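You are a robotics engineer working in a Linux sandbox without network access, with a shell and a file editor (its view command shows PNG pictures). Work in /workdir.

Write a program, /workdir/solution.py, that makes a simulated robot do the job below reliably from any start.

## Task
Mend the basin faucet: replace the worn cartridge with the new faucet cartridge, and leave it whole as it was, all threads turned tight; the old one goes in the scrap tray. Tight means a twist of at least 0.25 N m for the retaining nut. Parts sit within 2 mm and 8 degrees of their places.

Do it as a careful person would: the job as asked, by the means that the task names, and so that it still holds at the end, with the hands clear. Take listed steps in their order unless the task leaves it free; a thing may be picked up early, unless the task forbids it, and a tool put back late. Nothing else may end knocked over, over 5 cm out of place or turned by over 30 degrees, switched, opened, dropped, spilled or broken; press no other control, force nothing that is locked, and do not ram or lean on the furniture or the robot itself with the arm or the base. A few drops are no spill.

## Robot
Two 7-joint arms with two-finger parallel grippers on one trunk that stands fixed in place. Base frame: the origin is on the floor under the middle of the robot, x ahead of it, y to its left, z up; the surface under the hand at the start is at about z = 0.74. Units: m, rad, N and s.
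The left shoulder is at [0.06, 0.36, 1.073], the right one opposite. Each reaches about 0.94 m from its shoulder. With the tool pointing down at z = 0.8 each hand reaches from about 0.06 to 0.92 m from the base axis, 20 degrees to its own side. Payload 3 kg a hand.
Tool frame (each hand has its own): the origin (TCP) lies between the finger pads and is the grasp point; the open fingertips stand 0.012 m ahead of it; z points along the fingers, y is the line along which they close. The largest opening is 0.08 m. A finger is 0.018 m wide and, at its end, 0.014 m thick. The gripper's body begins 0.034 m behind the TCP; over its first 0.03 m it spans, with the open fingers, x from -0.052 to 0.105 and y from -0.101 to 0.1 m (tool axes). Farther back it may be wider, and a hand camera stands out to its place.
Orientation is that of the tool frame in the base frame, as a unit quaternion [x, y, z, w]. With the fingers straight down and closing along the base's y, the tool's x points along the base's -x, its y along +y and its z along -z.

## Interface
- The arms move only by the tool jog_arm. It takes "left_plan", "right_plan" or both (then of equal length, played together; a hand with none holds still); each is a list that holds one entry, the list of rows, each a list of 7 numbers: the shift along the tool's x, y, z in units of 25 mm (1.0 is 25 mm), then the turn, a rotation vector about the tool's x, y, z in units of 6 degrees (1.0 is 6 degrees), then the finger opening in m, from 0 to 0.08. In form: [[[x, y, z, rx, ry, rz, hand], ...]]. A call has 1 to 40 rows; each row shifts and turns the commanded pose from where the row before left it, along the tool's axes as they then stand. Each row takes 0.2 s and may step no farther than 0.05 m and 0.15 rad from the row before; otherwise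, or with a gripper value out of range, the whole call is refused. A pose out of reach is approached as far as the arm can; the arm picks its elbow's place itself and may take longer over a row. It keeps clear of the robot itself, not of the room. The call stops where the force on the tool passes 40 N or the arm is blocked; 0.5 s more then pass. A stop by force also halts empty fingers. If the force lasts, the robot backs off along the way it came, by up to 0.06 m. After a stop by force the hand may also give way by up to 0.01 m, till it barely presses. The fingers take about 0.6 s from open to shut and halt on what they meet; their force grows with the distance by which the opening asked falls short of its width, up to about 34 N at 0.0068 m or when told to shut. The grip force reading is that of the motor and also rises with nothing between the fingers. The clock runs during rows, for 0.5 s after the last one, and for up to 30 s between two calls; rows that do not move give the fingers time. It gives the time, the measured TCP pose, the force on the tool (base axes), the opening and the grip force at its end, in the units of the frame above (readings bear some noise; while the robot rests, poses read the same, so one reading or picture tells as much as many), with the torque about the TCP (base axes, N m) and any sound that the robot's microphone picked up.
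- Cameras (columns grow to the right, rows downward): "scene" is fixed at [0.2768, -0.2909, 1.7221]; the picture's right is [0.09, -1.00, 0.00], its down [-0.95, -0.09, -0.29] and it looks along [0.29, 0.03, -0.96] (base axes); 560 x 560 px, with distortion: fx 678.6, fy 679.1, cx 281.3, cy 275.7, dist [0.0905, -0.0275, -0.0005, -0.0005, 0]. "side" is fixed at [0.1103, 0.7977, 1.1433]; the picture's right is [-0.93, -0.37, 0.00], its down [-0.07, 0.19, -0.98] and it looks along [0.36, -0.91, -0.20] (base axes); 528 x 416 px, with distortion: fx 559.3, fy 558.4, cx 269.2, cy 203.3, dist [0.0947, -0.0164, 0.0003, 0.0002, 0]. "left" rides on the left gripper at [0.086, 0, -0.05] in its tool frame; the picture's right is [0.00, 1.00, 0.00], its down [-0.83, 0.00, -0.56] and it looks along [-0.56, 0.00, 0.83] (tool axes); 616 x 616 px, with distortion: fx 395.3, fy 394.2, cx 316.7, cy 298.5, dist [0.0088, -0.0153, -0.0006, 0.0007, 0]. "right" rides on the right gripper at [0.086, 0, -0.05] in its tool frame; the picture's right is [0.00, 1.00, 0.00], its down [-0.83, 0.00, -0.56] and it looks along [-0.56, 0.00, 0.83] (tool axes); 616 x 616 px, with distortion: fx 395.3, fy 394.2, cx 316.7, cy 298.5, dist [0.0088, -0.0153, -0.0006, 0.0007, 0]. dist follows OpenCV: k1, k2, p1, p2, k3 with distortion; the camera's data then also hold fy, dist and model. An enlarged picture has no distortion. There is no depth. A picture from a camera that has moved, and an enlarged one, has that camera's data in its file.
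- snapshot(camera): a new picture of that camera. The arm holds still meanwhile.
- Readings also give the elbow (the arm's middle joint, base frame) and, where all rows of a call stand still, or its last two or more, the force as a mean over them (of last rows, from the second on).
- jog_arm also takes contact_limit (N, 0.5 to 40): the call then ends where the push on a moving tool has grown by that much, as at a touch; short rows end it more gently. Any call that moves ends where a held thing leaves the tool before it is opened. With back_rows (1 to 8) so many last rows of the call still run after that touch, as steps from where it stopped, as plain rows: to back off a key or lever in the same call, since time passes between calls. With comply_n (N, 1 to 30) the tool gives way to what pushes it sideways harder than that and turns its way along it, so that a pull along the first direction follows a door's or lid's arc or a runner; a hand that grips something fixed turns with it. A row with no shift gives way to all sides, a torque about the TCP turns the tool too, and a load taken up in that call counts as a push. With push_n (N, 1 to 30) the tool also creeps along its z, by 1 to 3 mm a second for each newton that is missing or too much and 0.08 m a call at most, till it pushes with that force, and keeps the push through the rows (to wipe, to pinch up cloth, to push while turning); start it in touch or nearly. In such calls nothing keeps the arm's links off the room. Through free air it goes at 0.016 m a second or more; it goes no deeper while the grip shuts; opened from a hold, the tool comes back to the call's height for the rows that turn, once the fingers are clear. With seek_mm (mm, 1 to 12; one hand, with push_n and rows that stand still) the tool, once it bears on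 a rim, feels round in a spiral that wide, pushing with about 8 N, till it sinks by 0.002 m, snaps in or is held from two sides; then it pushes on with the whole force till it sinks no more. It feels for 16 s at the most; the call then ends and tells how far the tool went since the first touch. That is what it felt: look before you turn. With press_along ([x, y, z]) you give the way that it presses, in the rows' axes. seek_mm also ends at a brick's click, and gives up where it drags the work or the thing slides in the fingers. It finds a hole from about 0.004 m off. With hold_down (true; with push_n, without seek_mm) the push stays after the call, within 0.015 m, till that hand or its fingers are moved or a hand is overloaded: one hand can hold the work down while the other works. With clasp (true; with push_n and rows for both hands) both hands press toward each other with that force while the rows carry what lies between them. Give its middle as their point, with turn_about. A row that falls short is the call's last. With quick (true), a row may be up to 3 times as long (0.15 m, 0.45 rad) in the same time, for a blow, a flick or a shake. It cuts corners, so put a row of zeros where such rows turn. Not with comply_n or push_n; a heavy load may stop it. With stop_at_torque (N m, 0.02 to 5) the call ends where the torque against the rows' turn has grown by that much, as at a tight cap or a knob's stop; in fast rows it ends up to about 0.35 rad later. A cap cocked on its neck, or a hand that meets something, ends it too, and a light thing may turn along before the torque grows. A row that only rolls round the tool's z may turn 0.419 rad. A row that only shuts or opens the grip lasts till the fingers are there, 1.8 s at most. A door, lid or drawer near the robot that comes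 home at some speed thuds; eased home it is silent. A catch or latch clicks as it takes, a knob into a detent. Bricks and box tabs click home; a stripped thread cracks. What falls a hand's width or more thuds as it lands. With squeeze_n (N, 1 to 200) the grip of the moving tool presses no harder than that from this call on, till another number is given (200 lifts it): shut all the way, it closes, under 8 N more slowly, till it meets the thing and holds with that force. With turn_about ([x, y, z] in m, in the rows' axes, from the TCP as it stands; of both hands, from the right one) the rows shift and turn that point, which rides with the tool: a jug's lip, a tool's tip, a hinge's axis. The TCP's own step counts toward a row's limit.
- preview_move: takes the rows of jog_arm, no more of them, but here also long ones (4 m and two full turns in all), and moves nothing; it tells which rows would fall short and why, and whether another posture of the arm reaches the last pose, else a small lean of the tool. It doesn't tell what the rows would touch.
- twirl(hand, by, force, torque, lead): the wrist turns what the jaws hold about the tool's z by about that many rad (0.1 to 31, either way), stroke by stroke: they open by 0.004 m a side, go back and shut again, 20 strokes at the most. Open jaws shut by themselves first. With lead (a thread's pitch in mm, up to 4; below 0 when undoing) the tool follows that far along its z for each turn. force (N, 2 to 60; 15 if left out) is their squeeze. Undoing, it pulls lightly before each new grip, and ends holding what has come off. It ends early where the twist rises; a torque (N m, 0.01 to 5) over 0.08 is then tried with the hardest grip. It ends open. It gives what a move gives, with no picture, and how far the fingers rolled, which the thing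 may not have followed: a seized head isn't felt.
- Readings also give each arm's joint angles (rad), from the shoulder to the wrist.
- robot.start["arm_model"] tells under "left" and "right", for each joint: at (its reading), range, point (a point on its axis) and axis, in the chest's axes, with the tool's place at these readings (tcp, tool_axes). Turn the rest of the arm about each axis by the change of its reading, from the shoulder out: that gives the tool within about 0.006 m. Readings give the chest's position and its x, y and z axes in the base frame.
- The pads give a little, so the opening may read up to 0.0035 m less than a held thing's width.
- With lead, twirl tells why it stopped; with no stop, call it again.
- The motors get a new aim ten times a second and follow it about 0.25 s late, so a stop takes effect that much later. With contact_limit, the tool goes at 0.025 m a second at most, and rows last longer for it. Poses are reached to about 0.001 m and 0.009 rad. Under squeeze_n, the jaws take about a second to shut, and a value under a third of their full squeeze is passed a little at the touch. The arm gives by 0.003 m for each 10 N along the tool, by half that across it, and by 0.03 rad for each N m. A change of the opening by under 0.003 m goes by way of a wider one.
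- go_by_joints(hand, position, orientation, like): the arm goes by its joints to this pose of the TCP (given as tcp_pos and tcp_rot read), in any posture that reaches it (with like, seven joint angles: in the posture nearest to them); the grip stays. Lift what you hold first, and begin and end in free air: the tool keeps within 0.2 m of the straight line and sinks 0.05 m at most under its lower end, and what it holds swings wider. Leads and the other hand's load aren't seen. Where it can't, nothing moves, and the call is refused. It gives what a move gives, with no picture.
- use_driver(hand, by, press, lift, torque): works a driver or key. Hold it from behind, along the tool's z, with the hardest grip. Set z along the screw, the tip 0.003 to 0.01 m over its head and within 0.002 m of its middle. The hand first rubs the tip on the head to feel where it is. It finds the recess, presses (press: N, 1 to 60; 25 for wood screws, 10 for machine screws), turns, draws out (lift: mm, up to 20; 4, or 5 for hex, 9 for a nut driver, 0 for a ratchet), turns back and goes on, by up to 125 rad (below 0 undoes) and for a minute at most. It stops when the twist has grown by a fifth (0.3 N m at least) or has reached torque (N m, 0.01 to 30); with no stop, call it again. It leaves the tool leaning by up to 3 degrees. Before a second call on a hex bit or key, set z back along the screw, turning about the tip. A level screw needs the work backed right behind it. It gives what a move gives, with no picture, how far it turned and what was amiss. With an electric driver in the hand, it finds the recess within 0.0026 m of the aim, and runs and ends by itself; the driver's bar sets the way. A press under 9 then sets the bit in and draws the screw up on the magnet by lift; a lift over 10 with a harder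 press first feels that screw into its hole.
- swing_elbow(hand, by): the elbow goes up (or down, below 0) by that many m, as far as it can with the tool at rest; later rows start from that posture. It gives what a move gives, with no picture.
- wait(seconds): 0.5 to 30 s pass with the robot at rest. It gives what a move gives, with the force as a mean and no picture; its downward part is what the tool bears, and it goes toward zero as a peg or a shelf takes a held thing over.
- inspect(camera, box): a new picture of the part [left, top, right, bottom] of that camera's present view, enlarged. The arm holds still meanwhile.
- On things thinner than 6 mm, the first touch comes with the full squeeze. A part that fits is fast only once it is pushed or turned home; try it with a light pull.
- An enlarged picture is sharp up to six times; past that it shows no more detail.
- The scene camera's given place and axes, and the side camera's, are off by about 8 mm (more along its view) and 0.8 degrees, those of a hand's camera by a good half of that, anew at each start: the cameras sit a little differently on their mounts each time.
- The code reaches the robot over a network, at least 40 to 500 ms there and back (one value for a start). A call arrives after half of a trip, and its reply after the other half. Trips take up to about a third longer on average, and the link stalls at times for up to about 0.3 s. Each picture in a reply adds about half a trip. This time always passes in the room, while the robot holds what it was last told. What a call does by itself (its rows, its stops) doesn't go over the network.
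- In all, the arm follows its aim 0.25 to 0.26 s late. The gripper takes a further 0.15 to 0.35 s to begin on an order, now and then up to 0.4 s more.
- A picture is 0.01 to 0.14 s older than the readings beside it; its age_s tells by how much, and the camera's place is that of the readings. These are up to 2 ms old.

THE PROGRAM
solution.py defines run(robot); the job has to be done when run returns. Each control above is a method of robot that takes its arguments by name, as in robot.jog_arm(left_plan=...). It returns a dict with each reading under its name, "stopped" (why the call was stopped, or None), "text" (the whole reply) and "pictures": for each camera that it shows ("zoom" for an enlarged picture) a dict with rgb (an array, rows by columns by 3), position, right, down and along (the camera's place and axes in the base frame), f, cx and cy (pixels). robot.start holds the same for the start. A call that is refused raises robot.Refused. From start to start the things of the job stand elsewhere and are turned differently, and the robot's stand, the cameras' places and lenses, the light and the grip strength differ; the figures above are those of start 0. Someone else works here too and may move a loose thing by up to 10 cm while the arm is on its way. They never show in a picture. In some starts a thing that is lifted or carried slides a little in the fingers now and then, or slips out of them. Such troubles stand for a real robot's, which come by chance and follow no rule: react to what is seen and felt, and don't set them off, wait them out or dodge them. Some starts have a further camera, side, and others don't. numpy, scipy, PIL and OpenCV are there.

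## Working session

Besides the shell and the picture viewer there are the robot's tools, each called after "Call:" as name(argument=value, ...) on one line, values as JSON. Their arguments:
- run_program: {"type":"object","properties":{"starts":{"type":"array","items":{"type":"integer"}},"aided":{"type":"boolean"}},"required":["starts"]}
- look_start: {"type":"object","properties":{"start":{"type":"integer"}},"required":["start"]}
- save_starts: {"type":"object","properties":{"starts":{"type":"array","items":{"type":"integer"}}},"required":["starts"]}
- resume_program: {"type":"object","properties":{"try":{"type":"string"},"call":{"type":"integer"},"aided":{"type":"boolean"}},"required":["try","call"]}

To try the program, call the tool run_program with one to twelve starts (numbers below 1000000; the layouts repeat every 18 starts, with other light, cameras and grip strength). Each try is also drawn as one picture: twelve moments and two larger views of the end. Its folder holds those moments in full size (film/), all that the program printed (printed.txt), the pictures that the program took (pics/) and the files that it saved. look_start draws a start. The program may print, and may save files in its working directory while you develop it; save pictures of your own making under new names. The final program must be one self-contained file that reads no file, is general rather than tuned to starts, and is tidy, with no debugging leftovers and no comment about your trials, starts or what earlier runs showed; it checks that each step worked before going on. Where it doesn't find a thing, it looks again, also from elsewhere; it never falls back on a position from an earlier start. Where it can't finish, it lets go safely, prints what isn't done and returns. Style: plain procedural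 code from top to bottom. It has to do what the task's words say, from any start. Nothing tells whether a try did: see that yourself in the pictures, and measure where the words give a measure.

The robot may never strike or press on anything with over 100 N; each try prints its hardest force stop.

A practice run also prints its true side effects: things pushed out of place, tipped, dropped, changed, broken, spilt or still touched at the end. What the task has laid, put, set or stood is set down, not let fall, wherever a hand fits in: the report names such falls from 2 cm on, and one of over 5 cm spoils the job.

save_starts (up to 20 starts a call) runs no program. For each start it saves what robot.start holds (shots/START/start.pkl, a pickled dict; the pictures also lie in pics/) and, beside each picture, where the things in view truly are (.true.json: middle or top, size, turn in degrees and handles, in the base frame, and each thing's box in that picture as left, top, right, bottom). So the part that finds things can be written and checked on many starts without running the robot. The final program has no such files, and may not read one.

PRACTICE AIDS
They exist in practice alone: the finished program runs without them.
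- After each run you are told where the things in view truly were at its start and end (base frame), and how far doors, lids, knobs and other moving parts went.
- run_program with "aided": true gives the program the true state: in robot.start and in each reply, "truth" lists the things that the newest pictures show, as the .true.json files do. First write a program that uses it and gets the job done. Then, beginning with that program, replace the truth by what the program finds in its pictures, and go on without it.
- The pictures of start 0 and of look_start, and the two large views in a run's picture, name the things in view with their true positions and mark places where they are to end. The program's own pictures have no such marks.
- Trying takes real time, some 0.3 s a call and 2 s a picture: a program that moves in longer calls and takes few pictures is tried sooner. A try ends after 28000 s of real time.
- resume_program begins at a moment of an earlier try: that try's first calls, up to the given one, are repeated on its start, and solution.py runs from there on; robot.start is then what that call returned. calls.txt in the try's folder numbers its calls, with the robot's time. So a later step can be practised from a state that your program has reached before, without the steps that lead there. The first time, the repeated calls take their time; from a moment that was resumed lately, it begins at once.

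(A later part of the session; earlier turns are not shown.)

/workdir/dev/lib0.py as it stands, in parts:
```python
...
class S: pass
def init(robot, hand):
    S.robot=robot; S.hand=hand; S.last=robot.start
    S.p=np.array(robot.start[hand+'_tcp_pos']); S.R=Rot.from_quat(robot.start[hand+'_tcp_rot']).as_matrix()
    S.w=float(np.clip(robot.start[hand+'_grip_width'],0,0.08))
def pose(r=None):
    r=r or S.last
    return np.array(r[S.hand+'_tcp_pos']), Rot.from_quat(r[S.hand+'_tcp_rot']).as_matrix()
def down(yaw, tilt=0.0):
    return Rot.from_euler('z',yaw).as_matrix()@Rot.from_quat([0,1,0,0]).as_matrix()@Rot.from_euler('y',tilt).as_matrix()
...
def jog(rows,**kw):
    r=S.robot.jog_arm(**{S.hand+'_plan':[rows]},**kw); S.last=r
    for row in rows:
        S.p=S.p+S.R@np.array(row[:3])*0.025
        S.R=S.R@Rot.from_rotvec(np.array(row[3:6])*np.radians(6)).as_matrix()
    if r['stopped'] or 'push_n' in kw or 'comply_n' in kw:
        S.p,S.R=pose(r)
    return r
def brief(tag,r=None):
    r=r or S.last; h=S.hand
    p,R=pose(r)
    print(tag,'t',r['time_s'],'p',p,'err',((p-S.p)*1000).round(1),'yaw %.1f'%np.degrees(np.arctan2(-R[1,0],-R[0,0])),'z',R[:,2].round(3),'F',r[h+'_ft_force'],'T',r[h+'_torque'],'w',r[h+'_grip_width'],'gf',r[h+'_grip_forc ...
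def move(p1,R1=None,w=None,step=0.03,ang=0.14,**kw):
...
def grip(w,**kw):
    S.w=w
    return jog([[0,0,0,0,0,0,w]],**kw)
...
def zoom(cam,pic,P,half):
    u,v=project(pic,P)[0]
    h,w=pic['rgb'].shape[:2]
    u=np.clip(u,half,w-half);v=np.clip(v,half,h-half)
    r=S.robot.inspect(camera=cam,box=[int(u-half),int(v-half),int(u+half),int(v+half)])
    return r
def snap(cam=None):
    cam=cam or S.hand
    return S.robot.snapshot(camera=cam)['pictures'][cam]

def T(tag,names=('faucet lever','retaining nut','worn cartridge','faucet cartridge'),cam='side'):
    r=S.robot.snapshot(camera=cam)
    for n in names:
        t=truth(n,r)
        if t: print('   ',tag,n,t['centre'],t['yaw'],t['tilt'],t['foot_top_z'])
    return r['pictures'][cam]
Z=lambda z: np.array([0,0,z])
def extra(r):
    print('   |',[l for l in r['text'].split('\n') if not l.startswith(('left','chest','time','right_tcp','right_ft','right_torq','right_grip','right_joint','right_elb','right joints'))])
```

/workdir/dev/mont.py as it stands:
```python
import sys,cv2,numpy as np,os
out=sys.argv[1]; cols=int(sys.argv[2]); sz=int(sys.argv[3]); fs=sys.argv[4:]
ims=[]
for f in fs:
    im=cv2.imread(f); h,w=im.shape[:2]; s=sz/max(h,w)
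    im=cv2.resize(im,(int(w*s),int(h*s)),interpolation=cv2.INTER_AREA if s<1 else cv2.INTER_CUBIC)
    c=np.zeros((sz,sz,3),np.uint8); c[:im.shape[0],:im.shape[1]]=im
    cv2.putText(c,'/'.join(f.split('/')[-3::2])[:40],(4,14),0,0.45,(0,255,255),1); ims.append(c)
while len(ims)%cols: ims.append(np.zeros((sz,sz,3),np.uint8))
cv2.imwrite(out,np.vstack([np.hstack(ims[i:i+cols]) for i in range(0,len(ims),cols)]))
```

```bash
cd /workdir; d=$(ls -d runs/006*); head -14 $d/printed.txt | cut -c1-380;  python3 dev/mont.py pics/m.png 4 400 $(ls $d/pics/*right*.png | tail -10 | head -8)
```

```text
at nut t 199.9 p [ 0.6394 -0.3205  0.8453] err [-0.6 -0.5  0.3] yaw 0.3 z [ 0.  0. -1.] F [-0.7, -0.4, 0.2] T [0.02, -0.05, 0.02] w 0.0639 gf 0.1 stop None
shut t 201.8 p [ 0.6394 -0.3202  0.8455] err [-0.6 -0.2  0.5] yaw 0.3 z [-0.002 -0.002 -1.   ] F [0.5, 0.7, -0.9] T [0.01, -0.03, 0.0] w 0.0523 gf 33.9 stop None
up t 204.8 p [ 0.6402 -0.3205  0.8998] err [ 0.2 -0.5 -0.2] yaw 0.3 z [-0.002 -0.002 -1.   ] F [-0.2, 0.6, -2.0] T [-0.01, 0.0, 0.01] w 0.0523 gf 33.9 stop None
carry t 206.2 p [ 0.6215 -0.3374  0.9001] err [-0.2 -0.7  0.1] yaw 0.3 z [ 0.    -0.002 -1.   ] F [0.1, 0.0, -1.4] T [-0.05, 0.01, -0.01] w 0.0523 gf 33.9 stop None
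   | []
    c retaining nut [0.622, -0.337, 0.898] 108.0 0 [0.886, 0.91]
carry t 208.1 p [ 0.6039 -0.3547  0.9001] err [ 0.6 -1.4  0.1] yaw 0.3 z [ 0.    -0.002 -1.   ] F [-0.8, 0.2, -1.1] T [-0.02, 0.01, -0.02] w 0.0523 gf 33.7 stop None
   | []
    c retaining nut [0.604, -0.355, 0.898] 108.0 0 [0.886, 0.91]
carry t 210.0 p [ 0.5849 -0.3702  0.8997] err [-0.1 -0.2 -0.3] yaw 0.3 z [-0.002 -0.002 -1.   ] F [-0.4, -0.9, -2.3] T [0.03, -0.01, 0.03] w 0.0525 gf 33.4 stop None
   | []
    c retaining nut [0.586, -0.37, 0.898] 108.0 0 [0.886, 0.91]
carry t 211.9 p [ 0.5677 -0.3867  0.8998] err [ 1.  -0.  -0.2] yaw 0.3 z [-0.002 -0.002 -1.   ] F [0.0, -1.2, -1.8] T [0.0, 0.0, -0.01] w 0.0525 gf 33.8 stop None
   | []
```

View /workdir/pics/m.png

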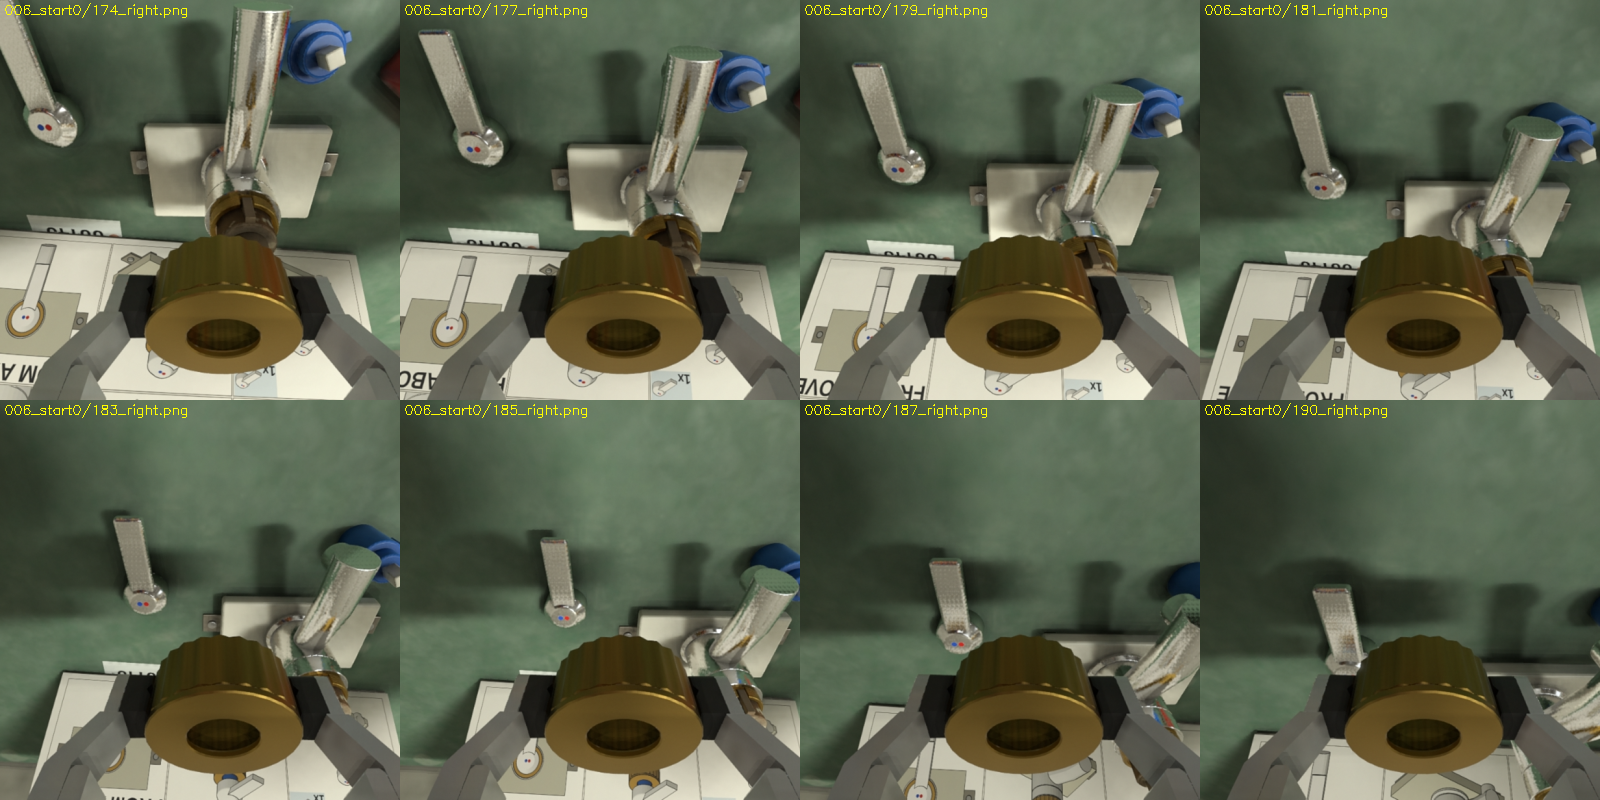

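```bash
cd /workdir; cat > dev/e6.py <<'EOF'
def run(robot):
    init(robot,'right')
    A=np.array([0.64,-0.32,0])
    move(A+Z(0.845),down(0),step=0.015)
    grip(0)
    move(A+Z(0.90),step=0.005)
    B=np.array([0.58,-0.565,0])
    move(B+Z(0.90),down(0),step=0.015)
    move(B+Z(0.765),down(0),step=0.015); brief('low')
    r=move(B+Z(0.745),down(0),step=0.003,contact_limit=4); brief('touch')
    grip(0.075)
    move(B+Z(0.93),down(0),w=0.08); 
    p=snap(); zoom('right',p,B+Z(0.755),70)
    move(A+Z(0.93),down(0),step=0.02,w=0.03); 
    move(A+Z(0.873),down(0),step=0.008,w=0.03)
    grip(0)
    move(A+Z(0.915),down(0),step=0.005)
    C=np.array([0.554,-0.123,0])
    move(C+Z(0.915),down(0),step=0.015)
    move(C+Z(0.82),down(0),step=0.015)
    r=move(C+Z(0.795),down(0),step=0.003,contact_limit=4); brief('touch')
    grip(0.03)
    move(C+Z(0.92),down(0)); 
    N=np.array([0.546,-0.277,0]); yaw=np.radians(-152+90)
    move(N+Z(0.92),down(yaw),step=0.02,w=0.022); 
    p=snap(); zoom('right',p,N+Z(0.78),70)
    move(N+Z(0.83),down(yaw),step=0.015); 
    move(N+Z(0.805),down(yaw),step=0.005,contact_limit=6); brief('at new')
    grip(0); brief('shut')
    move(N+Z(0.915),down(yaw),step=0.012); 
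    move(A+Z(0.915),down(0),step=0.012); brief('over')
    p=snap(); T('held',['faucet cartridge'],'right')
    move(A+Z(0.905),down(0),step=0.003); brief('over')
EOF
cat dev/lib0.py dev/e6.py > solution.py
```

```text
(no output)
```

Call:
resume_program(try="004_start0", call=139, aided=true)

```text
start 0: the program ran to its end; ended at 256 s after 30 calls; force stops 0; side effects: tap cartridge is still touched; picture: runs/007_start0/film.png
truly, at the start (base frame, m): faucet cartridge middle [0.546, -0.277, 0.773], turned -152.0 degrees; retaining nut middle [0.64, -0.32, 0.839], turned -90.0 degrees; faucet lever middle [0.609, -0.32, 0.88], turned -90.0 degrees; worn cartridge middle [0.638, -0.32, 0.843], turned -90.0 degrees; scrap tray top [0.554, -0.123, 0.744], turned -123.0 degrees; number zero tile middle [0.525, 0.017, 0.789], turned -90.0 degrees; number three tile middle [0.525, 0.058, 0.789], turned -90.0 degrees; number nine tile middle [0.525, 0.099, 0.789], turned -90.0 degrees; number one tile middle [0.525, 0.14, 0.789], turned -90.0 degrees; oak number board middle [0.65, 0.14, 0.757], turned -90.0 degrees; scrap tray middle [0.554, -0.123, 0.757], turned -123.0 degrees; number six tile middle [0.525, 0.181, 0.789], turned -90.0 degrees; tile holder middle [0.525, 0.14, 0.754], turned -90.0 degrees; number zero tile middle [0.525, 0.222, 0.789], turned -90.0 degrees; measuring jug middle [0.22, -0.773, 1.02], turned 180.0 degrees; number eight tile middle [0.525, 0.263, 0.789], turned -90.0 degrees
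truly, at the end (base frame, m): faucet cartridge middle [0.64, -0.32, 0.873], turned -90.0 degrees; retaining nut middle [0.577, -0.547, 0.752], turned 108.0 degrees; faucet lever middle [0.568, -0.469, 0.756], turned -90.0 degrees; worn cartridge middle [0.551, -0.124, 0.777], turned -90.0 degrees; scrap tray top [0.554, -0.123, 0.744], turned -123.0 degrees; leaflet middle [0.834, -0.388, 0.873], turned -95.0 degrees; scrap tray middle [0.554, -0.123, 0.757], turned -123.0 degrees; number zero tile middle [0.525, 0.017, 0.789], turned -90.0 degrees; number three tile middle [0.525, 0.058, 0.789], turned -90.0 degrees; number nine tile middle [0.525, 0.099, 0.789], turned -90.0 degrees; number one tile middle [0.525, 0.14, 0.789], turned -90.0 degrees; oak number board middle [0.65, 0.14, 0.757], turned -90.0 degrees; number six tile middle [0.525, 0.181, 0.789], turned -90.0 degrees; tile holder middle [0.525, 0.14, 0.754], turned -90.0 degrees; number zero tile middle [0.525, 0.222, 0.789], turned -90.0 degrees; number eight tile middle [0.525, 0.263, 0.789], turned -90.0 degrees
low t 211.1 p [ 0.5822 -0.5519  0.8925] err [0. 0. 0.] yaw 0.3 z [-0.002 -0.002 -1.   ] F [0.2, 0.2, -1.8] T [0.0, -0.01, -0.03] w 0.0524 gf 34.1 stop stopped in row 3 (right hand): the arm was blocked (forearm on something outside); the commanded pose is now the measured one
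touch t 214.4 p [ 0.5828 -0.5535  0.8747] err [0. 0. 0.] yaw 0.3 z [ 0.002 -0.006 -1.   ] F [-0.2, -0.3, -1.9] T [-0.01, 0.05, 0.0] w 0.0524 gf 34.0 stop stopped in row 9 (right hand): the arm was blocked (forearm on something outside); the commanded pose is now the measured one
touch t 236.1 p [ 0.5542 -0.1244  0.8131] err [0. 0. 0.] yaw 0.1 z [-0.004 -0.    -1.   ] F [-0.9, 0.0, 0.4] T [0.03, 0.03, -0.01] w 0.0081 gf 33.6 stop stopped in row 5 (right hand): the force on the tool changed by as much as was asked; the commanded pose now lies on the row's line, as far along as the tool got
at new t 246.7 p [ 0.5455 -0.2763  0.8038] err [-0.5  0.7 -1.2] yaw -62.1 z [ 0.007  0.003 -1.   ] F [-0.1, -0.3, 1.2] T [0.01, 0.03, 0.02] w 0.0225 gf 0.0 stop None
shut t 248.0 p [ 0.5456 -0.2764  0.8038] err [-0.4  0.6 -1.2] yaw -62.1 z [ 0.007  0.003 -1.   ] F [-0.3, 0.1, -0.3] T [0.0, 0.03, 0.0] w 0.0084 gf 34.2 stop None
over t 253.4 p [ 0.638  -0.3193  0.9136] err [-2.   0.7 -1.4] yaw -0.5 z [ 0.002  0.004 -1.   ] F [-0.4, -0.6, -0.3] T [0.01, -0.04, 0.01] w 0.0084 gf 33.8 stop None
    held faucet cartridge [0.638, -0.319, 0.884] -90.0 0 [0.851, 0.917]
over t 256.1 p [ 0.639  -0.3201  0.9041] err [-1.  -0.1 -0.9] yaw -0.0 z [ 0.004  0.004 -1.   ] F [0.1, 0.2, 0.4] T [0.03, -0.04, -0.06] w 0.0084 gf 34.2 stop None
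```

```bash
cd /workdir; d=$(ls -d runs/007*); tail -3 $d/calls.txt;  python3 dev/mont.py pics/m.png 3 400 $(ls $d/pics/*zoom*.png) $(ls $d/pics/*right*.png | tail -1)
```

```text
167 253.8 s snapshot
168 254.3 s snapshot
169 256.1 s jog_arm
```

View /workdir/pics/m.png

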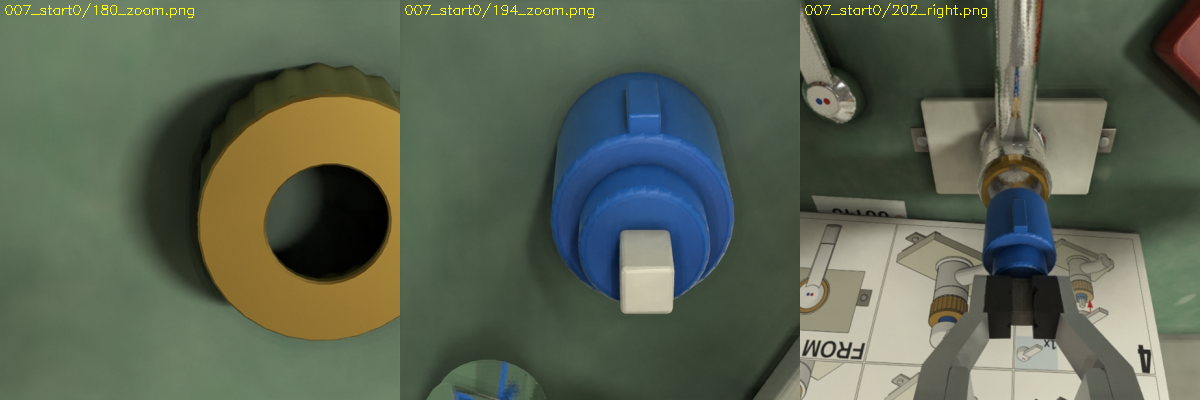

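```bash
cd /workdir; cat > dev/geo.py <<'EOF'
import numpy as np, cv2, pickle, json
def K_of(p): return np.array([[p['f'],0,p['cx']],[0,p.get('fy',p['f']),p['cy']],[0,0,1.]])
def Rc(p): return np.array([p['right'],p['down'],p['along']],float)
def proj(p,P):
    d=(np.atleast_2d(P)-p['position'])@Rc(p).T
    uv,_=cv2.projectPoints(d,np.zeros(3),np.zeros(3),K_of(p),np.array(p.get('dist',np.zeros(5)),float))
    return uv[:,0]
def ray(p,uv):
    n=cv2.undistortPoints(np.array(uv,float).reshape(-1,1,2),K_of(p),np.array(p.get('dist',np.zeros(5)),float))[:,0]
    return np.c_[n,np.ones(len(n))]@Rc(p)
def onz(p,uv,z):
    r=ray(p,uv); return p['position']+r*((z-p['position'][2])/r[:,2])[:,None]
def load(png):
    p=json.load(open(png[:-4]+'.json')); p={k:(np.array(v) if isinstance(v,list) else v) for k,v in p.items()}
    p['rgb']=cv2.imread(png)[:,:,::-1].copy(); return p
def start(s): return pickle.load(open(f'/workdir/shots/{s}/start.pkl','rb'))
def things(s):
    import glob
    th={}
    for f in glob.glob(f'/workdir/shots/{s}/pics/*.true.json'):
        for t in json.load(open(f))['things']:
            if 'centre' in t: th[t['name']]=t
    return th
EOF
python3 - <<'EOF'
import sys; sys.path.insert(0,'dev')
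from geo import *
for s,uv in [(3,(455,990-560)),(4,(980-560,922-560)),(5,(1528-1120,905-560)),(6,(406,392)),(1,(950-560,395))]:
    p=start(s)['pictures']['scene']; print(s,onz(p,[uv],0).round(3), things(s)['retaining nut']['centre'])
p=start(0)['pictures']['scene']; print('edge',onz(p,[(0,357),(340,385)],0.74).round(3),'leaflet',onz(p,[(237,160),(503,205)],0.74).round(3), 'plate',onz(p,[(278,197),(273,250),(375,210)],0.758).round(3))
for s in (4,5,10,14,17): print(s,things(s).get('leaflet'))
EOF
python3 dev/mont.py pics/m.png 3 520 runs/007_start0/film/01*.png  runs/007_start0/film/02*.png shots/1/pics/000_side.png shots/1/pics/000_right.png shots/6/pics/000_side.png shots/7/pics/000_side.png; ls runs/007_start0/film
```

```text
3 [[ 0.366 -0.586  0.   ]] [0.64, -0.32, 0.839]
4 [[ 0.37  -0.562  0.   ]] [0.64, -0.32, 0.839]
5 [[ 0.308 -0.549  0.   ]] [0.59, -0.32, 0.839]
6 [[ 0.288 -0.534  0.   ]] [0.54, -0.32, 0.839]
1 [[ 0.719 -0.049  0.   ]] [0.75, 0.297, 0.839]
edge [[ 0.416  0.128  0.74 ]
 [ 0.419 -0.363  0.74 ]] leaflet [[ 0.759 -0.176  0.74 ]
 [ 0.719 -0.594  0.74 ]] plate [[ 0.694 -0.247  0.758]
 [ 0.608 -0.248  0.758]
 [ 0.686 -0.397  0.758]]
4 {'name': 'leaflet', 'centre': [0.816, -0.253, 0.873], 'size': [0.42, 0.193, 0.265], 'yaw': -100.0, 'tilt': 0, 'foot_top_z': [0.74, 1.005], 'box': [-10, 250, 314, 566]}
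5 {'name': 'leaflet', 'centre': [0.796, -0.243, 0.873], 'size': [0.42, 0.193, 0.265], 'yaw': -88.0, 'tilt': 0, 'foot_top_z': [0.74, 1.005], 'box': [-10, 289, 296, 624]}
10 {'name': 'leaflet', 'centre': [0.777, -0.431, 0.873], 'size': [0.42, 0.193, 0.265], 'yaw': -91.0, 'tilt': 0, 'foot_top_z': [0.74, 1.005], 'box': [-10, 351, 221, 624]}
14 {'name': 'leaflet', 'centre': [0.769, -0.346, 0.873], 'size': [0.42, 0.193, 0.265], 'yaw': -88.0, 'tilt': 0, 'foot_top_z': [0.74, 1.005], 'box': [-10, 278, 261, 543]}
17 {'name': 'leaflet', 'centre': [0.775, -0.224, 0.873], 'size': [0.42, 0.193, 0.265], 'yaw': -93.0, 'tilt': 0, 'foot_top_z': [0.74, 1.005], 'box': [-10, 329, 367, 624]}
00_196s.png
01_196s.png
02_209s.png
03_209s.png
04_222s.png
05_222s.png
06_234s.png
07_234s.png
08_248s.png
09_248s.png
10_256s.png
11_256s.png
```

View /workdir/pics/m.png

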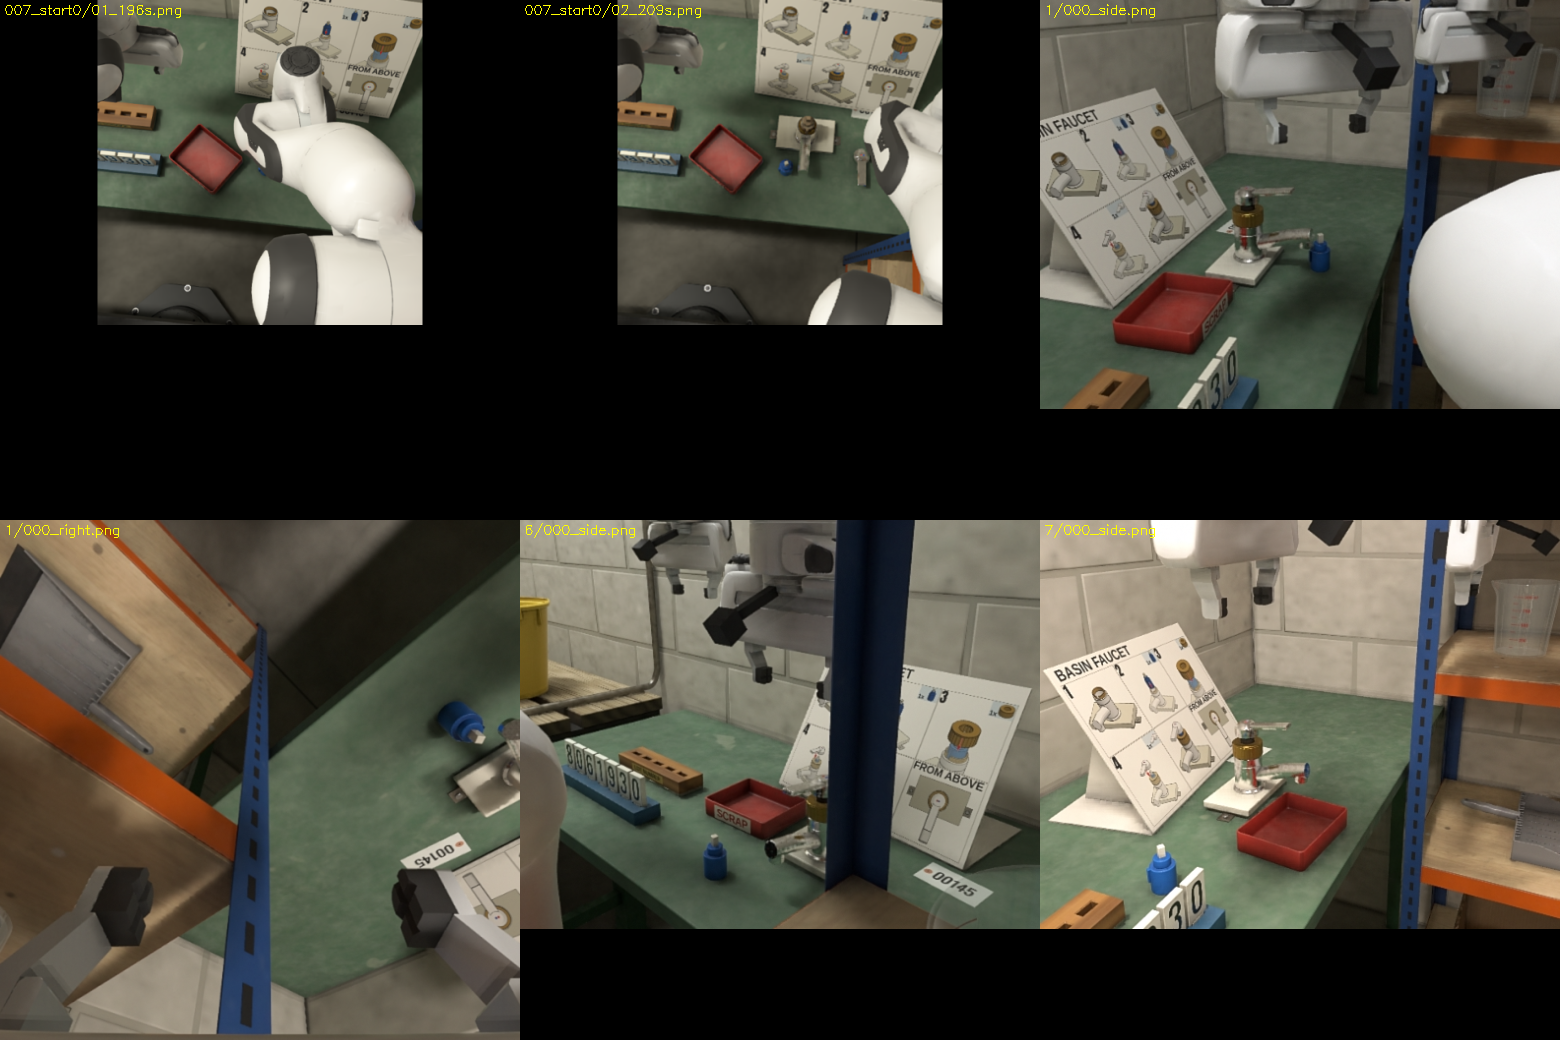

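```bash
cd /workdir; cat >> dev/lib0.py <<'EOF'
def fine(p1,R1=None,tol=0.0005,n=3):
    p1=np.array(p1,float)
    move(p1,R1,step=0.01)
    for i in range(n):
        p,R=pose()
        if np.linalg.norm((p-p1)[:2])<tol: break
        move(S.p+(p1-p)*0.8,S.R,step=0.002)
def sounds(r):
    return [l for l in r['text'].split('\n') if not l.startswith(('left','chest','time','right_tcp','right_ft','right_torq','right_grip','right_joint','right_elb','right joints'))]
EOF
cat > dev/e7.py <<'EOF'
def run(robot):
    init(robot,'right'); S.w=0
    A=np.array([0.64,-0.32,0])
    for off,yaw in [((0.0015,0),0),((0,0.0025),0),((0,0),0.09),((0,0),0)]:
        fine(A+[off[0],off[1],0.905],down(yaw)); brief('over %s %s'%(off,yaw))
        r=move(S.p-Z(0.038),step=0.003,contact_limit=8); brief('   in'); print('     ',sounds(r)[:-1])
        T('  ',['faucet cartridge'],'right')
        if off!=(0,0) or yaw: move(S.p*[1,1,0]+Z(0.905),step=0.006)
    r=jog([[0,0,0,0,0,0,0]]*5,push_n=10); brief('push'); extra(r)
    grip(0.03); move(A+Z(0.93),step=0.015); T('seated',['faucet cartridge'],'right')
    B=np.array([0.577,-0.547,0])
    move(B+[0,0.05,0.90],down(0),w=0.08); print(S.last['right_elbow'])
    r=robot.swing_elbow(hand='right',by=0.05); S.last=r; print(r['right_elbow'],r['right_joint angles'],sounds(r))
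    move(A+Z(0.95),down(0))
    for y in (45,90,45,0,-45,-90,-135,-90,0):
        r=move(A+Z(0.95),down(np.radians(y))); print(y,r['right_elbow'],r['right_joint angles'],r['stopped'])
EOF
cat dev/lib0.py dev/e7.py > solution.py
```

```text
(no output)
```

Call:
resume_program(try="007_start0", call=169, aided=true)

```text
start 0: the program ran to its end; ended at 321 s after 40 calls; force stops 1, the hardest at 40 N; side effects: none; picture: runs/008_start0/film.png
truly, at the start (base frame, m): faucet cartridge middle [0.546, -0.277, 0.773], turned -152.0 degrees; retaining nut middle [0.64, -0.32, 0.839], turned -90.0 degrees; faucet lever middle [0.609, -0.32, 0.88], turned -90.0 degrees; worn cartridge middle [0.638, -0.32, 0.843], turned -90.0 degrees; scrap tray top [0.554, -0.123, 0.744], turned -123.0 degrees; number zero tile middle [0.525, 0.017, 0.789], turned -90.0 degrees; number three tile middle [0.525, 0.058, 0.789], turned -90.0 degrees; number nine tile middle [0.525, 0.099, 0.789], turned -90.0 degrees; number one tile middle [0.525, 0.14, 0.789], turned -90.0 degrees; oak number board middle [0.65, 0.14, 0.757], turned -90.0 degrees; scrap tray middle [0.554, -0.123, 0.757], turned -123.0 degrees; number six tile middle [0.525, 0.181, 0.789], turned -90.0 degrees; tile holder middle [0.525, 0.14, 0.754], turned -90.0 degrees; number zero tile middle [0.525, 0.222, 0.789], turned -90.0 degrees; measuring jug middle [0.22, -0.773, 1.02], turned 180.0 degrees; number eight tile middle [0.525, 0.263, 0.789], turned -90.0 degrees
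truly, at the end (base frame, m): faucet cartridge middle [0.639, -0.319, 0.843], turned -90.0 degrees; retaining nut middle [0.554, -0.124, 0.773], turned 108.0 degrees; faucet lever middle [0.568, -0.469, 0.756], turned -90.0 degrees; worn cartridge middle [0.553, -0.124, 0.777], turned -89.0 degrees; scrap tray top [0.554, -0.123, 0.744], turned -123.0 degrees; leaflet middle [0.834, -0.388, 0.873], turned -95.0 degrees; number zero tile middle [0.525, 0.017, 0.789], turned -90.0 degrees; scrap tray middle [0.554, -0.123, 0.757], turned -123.0 degrees; number three tile middle [0.525, 0.058, 0.789], turned -90.0 degrees; number nine tile middle [0.525, 0.099, 0.789], turned -90.0 degrees; number one tile middle [0.525, 0.14, 0.789], turned -90.0 degrees; oak number board middle [0.65, 0.14, 0.757], turned -90.0 degrees; number six tile middle [0.525, 0.181, 0.789], turned -90.0 degrees; tile holder middle [0.525, 0.14, 0.754], turned -90.0 degrees; number zero tile middle [0.525, 0.222, 0.789], turned -90.0 degrees; number eight tile middle [0.525, 0.263, 0.789], turned -90.0 degrees
] err [0. 0. 0.] yaw 4.9 z [ 0.006  0.004 -1.   ] F [1.1, 0.9, -0.1] T [0.01, -0.09, 0.0] w 0.0083 gf 34.1 stop stopped in row 10 (right hand): the force on the tool changed by as much as was asked; the commanded pose now lies on the row's line, as far along as the tool got
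      ['hardest press of base, trunk or arm so far: 49 N', 'stops so far: 4, the hardest at 40 N']
       faucet cartridge [0.638, -0.32, 0.85] -85.0 1 [0.817, 0.883]
over (0, 0) 0 t 284.1 p [ 0.6408 -0.3188  0.9051] err [-0.4  0.  -0.9] yaw 0.3 z [-0.008 -0.002 -1.   ] F [1.0, 0.2, -1.1] T [-0.01, -0.02, 0.01] w 0.0083 gf 34.0 stop None
   in t 287.2 p [ 0.6405 -0.3194  0.8779] err [0. 0. 0.] yaw 0.3 z [-0.008 -0.002 -1.   ] F [0.1, -0.3, 0.0] T [0.01, 0.02, 0.02] w 0.0083 gf 33.3 stop stopped in row 11 (right hand): the force on the tool changed by as much as was asked; the commanded pose now lies on the row's line, as far along as the tool got
      ['hardest press of base, trunk or arm so far: 49 N', 'stops so far: 4, the hardest at 40 N']
       faucet cartridge [0.639, -0.319, 0.843] -90.0 0 [0.81, 0.876]
push t 289.5 p [ 0.6407 -0.3194  0.8778] err [0. 0. 0.] yaw 0.3 z [-0.008 -0.004 -1.   ] F [-1.6, -2.0, 8.9] T [-0.01, 0.11, 0.02] w 0.0083 gf 34.2 stop None
   | ['right_mean force: [-2.87, -0.91, 8.8]', 'hardest press of base, trunk or arm so far: 49 N', 'stops so far: 4, the hardest at 40 N']
    seated faucet cartridge [0.639, -0.319, 0.843] -90.0 0 [0.81, 0.876]
[0.2073, -0.3951, 1.362]
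[0.2073, -0.3951, 1.362] [-0.173, 0.236, -0.082, 2.274, 0.033, 0.635, -0.278] ['right hand out of reach, approached as far as the arm can: row 1', 'hardest press of base, trunk or arm so far: 49 N', 'stops so far: 4, the hardest at 40 N']
45 [0.2212, -0.3577, 1.3603] [-0.042, 0.255, 0.117, 2.08, -0.044, 0.812, -0.684] None
90 [0.2195, -0.3604, 1.3573] [-0.131, 0.258, 0.208, 2.079, -0.072, 0.813, -1.452] None
45 [0.2181, -0.3574, 1.3586] [-0.045, 0.253, 0.117, 2.084, -0.033, 0.806, -0.688] None
0 [0.2191, -0.3517, 1.3606] [0.042, 0.251, 0.028, 2.084, -0.007, 0.803, 0.077] None
-45 [0.2166, -0.344, 1.3584] [0.129, 0.253, -0.061, 2.086, 0.021, 0.801, 0.843] None
-90 [0.2183, -0.3394, 1.357] [0.215, 0.258, -0.152, 2.077, 0.051, 0.815, 1.613] None
-135 [0.2157, -0.2366, 1.3338] [1.047, 0.48, -1.042, 2.056, 0.531, 0.908, 2.073] None
-90 [0.2144, -0.2671, 1.3442] [0.918, 0.396, -0.89, 2.065, 0.405, 0.86, 1.37] None
0 [0.2159, -0.2953, 1.3533] [0.674, 0.312, -0.627, 2.077, 0.244, 0.826, -0.094] None
```

```bash
cd /workdir; d=$(ls -d runs/008*); head -16 $d/printed.txt | cut -c1-200
```

```text
over (0.0015, 0) 0 t 257.7 p [ 0.6413 -0.3197  0.9052] err [-0.2  0.3  0.2] yaw 0.0 z [ 0.004 -0.006 -1.   ] F [-0.7, -0.5, -0.3] T [0.03, -0.05, 0.02] w 0.0083 gf 34.3 stop None
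   in t 260.9 p [ 0.6413 -0.3201  0.8781] err [0. 0. 0.] yaw 0.0 z [ 0.002 -0.006 -1.   ] F [-0.3, 0.5, -0.8] T [-0.01, 0.05, 0.0] w 0.0083 gf 34.2 stop stopped in row 12 (right hand): the force on th
      ['hardest press of base, trunk or arm so far: 49 N', 'stops so far: 4, the hardest at 40 N']
       faucet cartridge [0.639, -0.32, 0.843] -90.0 0 [0.81, 0.876]
over (0, 0.0025) 0 t 267.3 p [ 0.6404 -0.3178  0.9055] err [0.8 0.6 0.1] yaw -0.0 z [ 0.002  0.004 -1.   ] F [-1.0, 0.6, -0.5] T [0.02, -0.02, -0.03] w 0.0083 gf 34.2 stop None
   in t 269.0 p [ 0.6408 -0.3183  0.9004] err [0. 0. 0.] yaw -0.0 z [ 0.002  0.002 -1.   ] F [0.1, -1.1, 1.5] T [-0.06, -0.07, 0.0] w 0.0083 gf 34.0 stop stopped in row 4 (right hand): the force on th
      ['hardest press of base, trunk or arm so far: 49 N', 'stops so far: 4, the hardest at 40 N']
       faucet cartridge [0.638, -0.319, 0.865] -90.0 1 [0.832, 0.899]
over (0, 0) 0.09 t 274.7 p [ 0.6396 -0.3212  0.9055] err [-0.7  0.   0.7] yaw 4.9 z [-0.004  0.004 -1.   ] F [0.7, 0.0, -1.2] T [0.02, -0.01, -0.02] w 0.0083 gf 34.1 stop None
   in t 277.7 p [ 0.6402 -0.3205  0.8849] err [0. 0. 0.] yaw 4.9 z [ 0.006  0.004 -1.   ] F [1.1, 0.9, -0.1] T [0.01, -0.09, 0.0] w 0.0083 gf 34.1 stop stopped in row 10 (right hand): the force on the
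      ['hardest press of base, trunk or arm so far: 49 N', 'stops so far: 4, the hardest at 40 N']
       faucet cartridge [0.638, -0.32, 0.85] -85.0 1 [0.817, 0.883]
over (0, 0) 0 t 284.1 p [ 0.6408 -0.3188  0.9051] err [-0.4  0.  -0.9] yaw 0.3 z [-0.008 -0.002 -1.   ] F [1.0, 0.2, -1.1] T [-0.01, -0.02, 0.01] w 0.0083 gf 34.0 stop None
   in t 287.2 p [ 0.6405 -0.3194  0.8779] err [0. 0. 0.] yaw 0.3 z [-0.008 -0.002 -1.   ] F [0.1, -0.3, 0.0] T [0.01, 0.02, 0.02] w 0.0083 gf 33.3 stop stopped in row 11 (right hand): the force on the
      ['hardest press of base, trunk or arm so far: 49 N', 'stops so far: 4, the hardest at 40 N']
       faucet cartridge [0.639, -0.319, 0.843] -90.0 0 [0.81, 0.876]
```

```bash
cd /workdir; sed -n 2,6p runs/002_start0/printed.txt | cut -c1-300; python3 - <<'EOF'
import sys; sys.path.insert(0,'dev')
from geo import *
from scipy.spatial.transform import Rotation as Rot
for s in range(0,18,3):
    d=start(s)
    for h in ('left','right'):
        p=d['pictures'][h]; R=Rot.from_quat(d[h+'_tcp_rot']).as_matrix()
        print(s,h,(R.T@(p['position']-d[h+'_tcp_pos'])).round(4),(R.T@p['along']).round(4),p['f'],p['rgb'].shape, np.array(d[h+'_tcp_pos'])-np.array(d['arm_model'][h]['tcp'])-[0,0,1.073])
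ims=[]
for s in range(18):
    d=start(s); p=d['pictures']['scene']; t=things(s)
    u,v=proj(p,np.array(t['retaining nut']['centre'])+[0,0,0.04])[0].astype(int)
    c=p['rgb'][v-30:v+30,u-30:u+30,::-1]
    ims.append(cv2.resize(c,(240,240),interpolation=cv2.INTER_CUBIC))
cv2.imwrite('pics/m.png',np.vstack([np.hstack(ims[i:i+6]) for i in (0,6,12)]))
EOF
```

```text
1.57 times; it has an f, cx and cy of its own
{'position': array([ 0.2768, -0.2909,  1.7221]), 'right': array([ 0.0918, -0.9958,  0.    ]), 'down': array([-0.9527, -0.0879, -0.2911]), 'along': array([ 0.2898,  0.0267, -0.9567]), 'f': 1066.9, 'cx': 127.6, 'cy': 445.3, 'age_s': 0.047, 'rgb': (560, 560, 3)}
time_s: 4.2
left_tcp_pos: [0.6397, -0.011, 1.0512]
left_tcp_rot: [0.0, 1.0, 0.0, 0.0]
0 left [ 0.0859 -0.0001 -0.0499] [-5.628e-01 -1.000e-04  8.266e-01] 395.3 (616, 616, 3) [-1.e-04 -2.e-04  0.e+00]
0 right [ 0.086   0.0004 -0.051 ] [-0.5625  0.      0.8268] 395.3 (616, 616, 3) [-1.e-04 -2.e-04 -2.e-04]
3 left [ 0.086  -0.0002 -0.0499] [-5.622e-01  3.000e-04  8.270e-01] 395.3 (616, 616, 3) [ 1.e-04 -1.e-04  0.e+00]
3 right [ 0.0862  0.0004 -0.0506] [-5.616e-01  5.000e-04  8.274e-01] 395.3 (616, 616, 3) [ 1.e-04 -1.e-04  1.e-04]
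6 left [ 0.0863 -0.0004 -0.0495] [-5.621e-01 -1.000e-04  8.271e-01] 395.3 (616, 616, 3) [-1.e-04  1.e-04  1.e-04]
6 right [ 0.0854  0.0001 -0.0501] [-5.624e-01 -1.000e-04  8.270e-01] 395.3 (616, 616, 3) [-2.e-04  0.e+00 -1.e-04]
9 left [ 0.0861  0.0002 -0.0499] [-0.5635 -0.0013  0.8262] 395.3 (616, 616, 3) [0.0001 0.     0.    ]
9 right [ 0.0864 -0.0001 -0.0505] [-0.5633 -0.0013  0.8262] 395.3 (616, 616, 3) [ 0.e+00 -1.e-04  1.e-04]
12 left [ 0.086   0.0005 -0.0498] [-5.628e-01  1.000e-04  8.266e-01] 395.3 (616, 616, 3) [-1.00000000e-04 -1.00000000e-04  2.22044605e-16]
12 right [ 0.0864 -0.0002 -0.0506] [-5.626e-01  2.000e-04  8.268e-01] 395.3 (616, 616, 3) [0.     0.0001 0.0001]
15 left [ 0.0861 -0.0002 -0.0498] [-5.631e-01 -2.000e-04  8.264e-01] 395.3 (616, 616, 3) [ 0.e+00 -2.e-04  1.e-04]
15 right [ 0.0875  0.0002 -0.0495] [-5.631e-01 -2.000e-04  8.264e-01] 395.3 (616, 616, 3) [1.e-04 1.e-04 2.e-04]
```

View /workdir/pics/m.png

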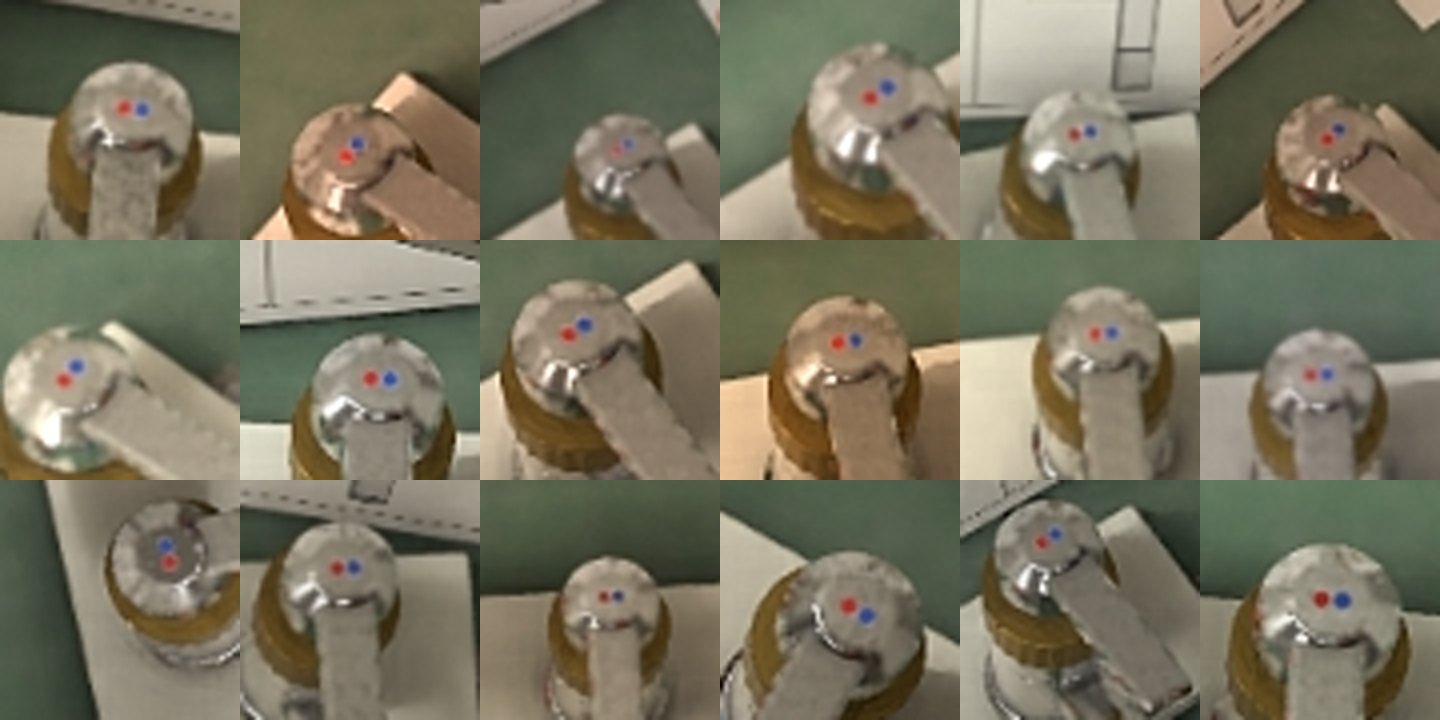

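```bash
mkdir -p /workdir/dev/p; cd /workdir; cat > dev/p/a_head.py <<'EOF'
from types import SimpleNamespace

import cv2
import numpy as np
from scipy.optimize import least_squares
from scipy.spatial.transform import Rotation

UP = np.array([0.0, 0.0, 1.0])
DOT_GAP, DOT_RADIUS = 0.0064, 0.0025
LEVER_TOP = 0.156
EOF
cat > dev/p/b_cam.py <<'EOF'


def as_view(picture):
    """A picture as an ideal pinhole view."""
    f, cx, cy = picture["f"], picture["cx"], picture["cy"]
    rgb = np.ascontiguousarray(picture["rgb"])
    if "dist" in picture:
        lens = np.array([[f, 0, cx], [0, picture.get("fy", f), cy], [0, 0, 1.0]])
        ideal = np.array([[f, 0, cx], [0, f, cy], [0, 0, 1.0]])
        rgb = cv2.undistort(rgb, lens, np.array(picture["dist"], float), None, ideal)
    axes = np.array([picture["right"], picture["down"], picture["along"]], float)
    return SimpleNamespace(rgb=rgb, f=f, centre=np.array([cx, cy], float), axes=axes,
                           position=np.array(picture["position"], float))


def corrected(view, mount):
    """The view with its camera shifted and turned on its mount."""
    result = SimpleNamespace(**vars(view))
    result.position = view.position + mount[:3] @ view.axes
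    result.axes = Rotation.from_rotvec(mount[3:]).as_matrix() @ view.axes
    return result


def project(view, points):
    local = (np.asarray(points) - view.position) @ view.axes.T
    return view.centre + view.f * local[..., :2] / np.maximum(local[..., 2:], 1e-3)


def at_height(view, pixels, z):
    """Where the rays through the pixels meet the level z."""
    flat = (np.asarray(pixels, float) - view.centre) / view.f
    rays = flat @ view.axes[:2] + view.axes[2]
    return view.position + rays * (z - view.position[2]) / np.minimum(rays[..., 2:], -0.02)


def scale_at(view, point):
    """Pixels to the metre at that point."""
    return view.f / max((point - view.position) @ view.axes[2], 0.02)


def dot_pairs(view, scale):
    """Red and blue dots side by side, clearest first, as (clearness, red pixel, blue pixel)."""
    logs = np.log(view.rgb.astype(np.float32) + 12)
    radius = DOT_RADIUS * scale
    size = 2 * int(radius) + 3
    found = []
    for tint in (logs[..., 0] - logs[..., 1], logs[..., 2] - (logs[..., 0] + logs[..., 1]) / 2):
        blob = cv2.GaussianBlur(tint, (0, 0), 0.55 * radius) - cv2.GaussianBlur(tint, (0, 0), 1.6 * radius)
        rows, columns = np.nonzero((blob == cv2.dilate(blob, np.ones((size, size)))) & (blob > 0.06))
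        best = np.argsort(-blob[rows, columns])[:300]
        found.append((tint, np.c_[columns, rows][best], blob[rows, columns][best]))
    (red, reds, red_strength), (blue, blues, blue_strength) = found
    gaps = np.linalg.norm(reds[:, None] - blues[None], axis=2) / (DOT_GAP * scale)
    ring = np.exp(1j * np.linspace(0, 2 * np.pi, 24, endpoint=False))
    pairs = []
    for i, j in zip(*np.nonzero((gaps > 0.45) & (gaps < 1.6))):
        one, other = complex(*reds[i]), complex(*blues[j])
        around = (one + other) / 2 + (other - one) * (1.35 * ring.real + 0.85j * ring.imag)
        around = np.c_[around.real, around.imag]
        if around.min() < 1 or (around > np.array(red.shape[::-1]) - 2).any():
            continue
        red_ground, blue_ground = sample(red, around), sample(blue, around)
        clearness = min(red[reds[i][1], reds[i][0]] - np.percentile(red_ground, 90),
                        blue[blues[j][1], blues[j][0]] - np.percentile(blue_ground, 90))
        clearness -= red_ground.std() + blue_ground.std()
        if clearness > 0.08:
            pairs.append((clearness, blob_middle(red - np.median(red_ground), reds[i], radius),
                          blob_middle(blue - np.median(blue_ground), blues[j], radius)))
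    return sorted(pairs, key=lambda pair: -pair[0])


def sample(image, pixels):
    pixels = np.asarray(pixels, np.float32)
    flat = pixels.reshape(-1, 1, 2)
    values = [cv2.remap(image, flat[i:i + 30000], None, cv2.INTER_LINEAR, borderMode=cv2.BORDER_REPLICATE)
              for i in range(0, len(flat), 30000)]
    return np.concatenate(values).reshape(pixels.shape[:-1] + image.shape[2:])


def blob_middle(tint, pixel, radius):
    steps = np.linspace(-1.5, 1.5, 31) * radius
    offsets = np.stack(np.meshgrid(steps, steps), -1).reshape(-1, 2)
    offsets = offsets[np.linalg.norm(offsets, axis=1) <= 1.5 * radius]
    middle = np.array(pixel, float)
    for _ in range(4):
        values = sample(tint, middle + offsets)
        weights = np.clip(values / max(np.percentile(values, 92), 1e-3), 0.3, 0.7) - 0.3
        middle = middle + weights @ offsets / max(weights.sum(), 1e-6)
    return middle
EOF
cat > dev/t_dots.py <<'EOF'
import sys; sys.path.insert(0,'dev')
import geo
exec(open('dev/p/a_head.py').read()+open('dev/p/b_cam.py').read())
for s in range(18):
    d=geo.start(s); v=as_view(d['pictures']['scene']); t=geo.things(s)
    A=np.array(t['retaining nut']['centre'])
    sc=scale_at(v,at_height(v,v.centre,0.896))
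    out=[]
    for c,r,b in dot_pairs(v,sc)[:4]:
        R,B=at_height(v,[r,b],0.896); dd=R-B
        out.append('%.2f e%s gap%.1f yaw%.0f'%(c,(((R+B)/2-A)[:2]*1000).round().astype(int),np.linalg.norm(dd)*1000,np.degrees(np.arctan2(dd[1],dd[0]))-90))
    print(s,' | '.join(out))
EOF
python3 dev/t_dots.py
```

```text
0 0.44 e[-2 -2] gap6.1 yaw-0
1 0.72 e[-16   4] gap5.9 yaw46
2 0.12 e[-21   4] gap6.3 yaw-2
3 0.56 e[-4 -9] gap6.3 yaw0
4 0.35 e[-9  4] gap6.3 yaw0
5 0.46 e[-13   6] gap6.1 yaw1
6 0.63 e[ 5 19] gap6.2 yaw0
7 0.75 e[-14  -5] gap6.0 yaw-0 | 0.10 e[ 104 -146] gap3.8 yaw9 | 0.08 e[61 98] gap9.8 yaw-33
8 0.67 e[8 4] gap6.1 yaw0
9 0.45 e[ 0 -1] gap6.0 yaw-1
10 0.51 e[ 5 -8] gap6.3 yaw-2
11 0.37 e[-9  3] gap6.0 yaw-0
12 0.56 e[-21 -11] gap6.3 yaw-1
13 0.39 e[9 9] gap6.1 yaw1 | 0.24 e[231  80] gap7.8 yaw33
14 0.21 e[-4 -3] gap5.9 yaw-1
15 0.74 e[-5 -5] gap6.0 yaw-0
16 0.36 e[22  0] gap6.3 yaw-0
17 0.75 e[-5 -1] gap5.9 yaw1 | 0.12 e[126 -28] gap3.8 yaw-2 | 0.08 e[134 219] gap10.8 yaw-39
```

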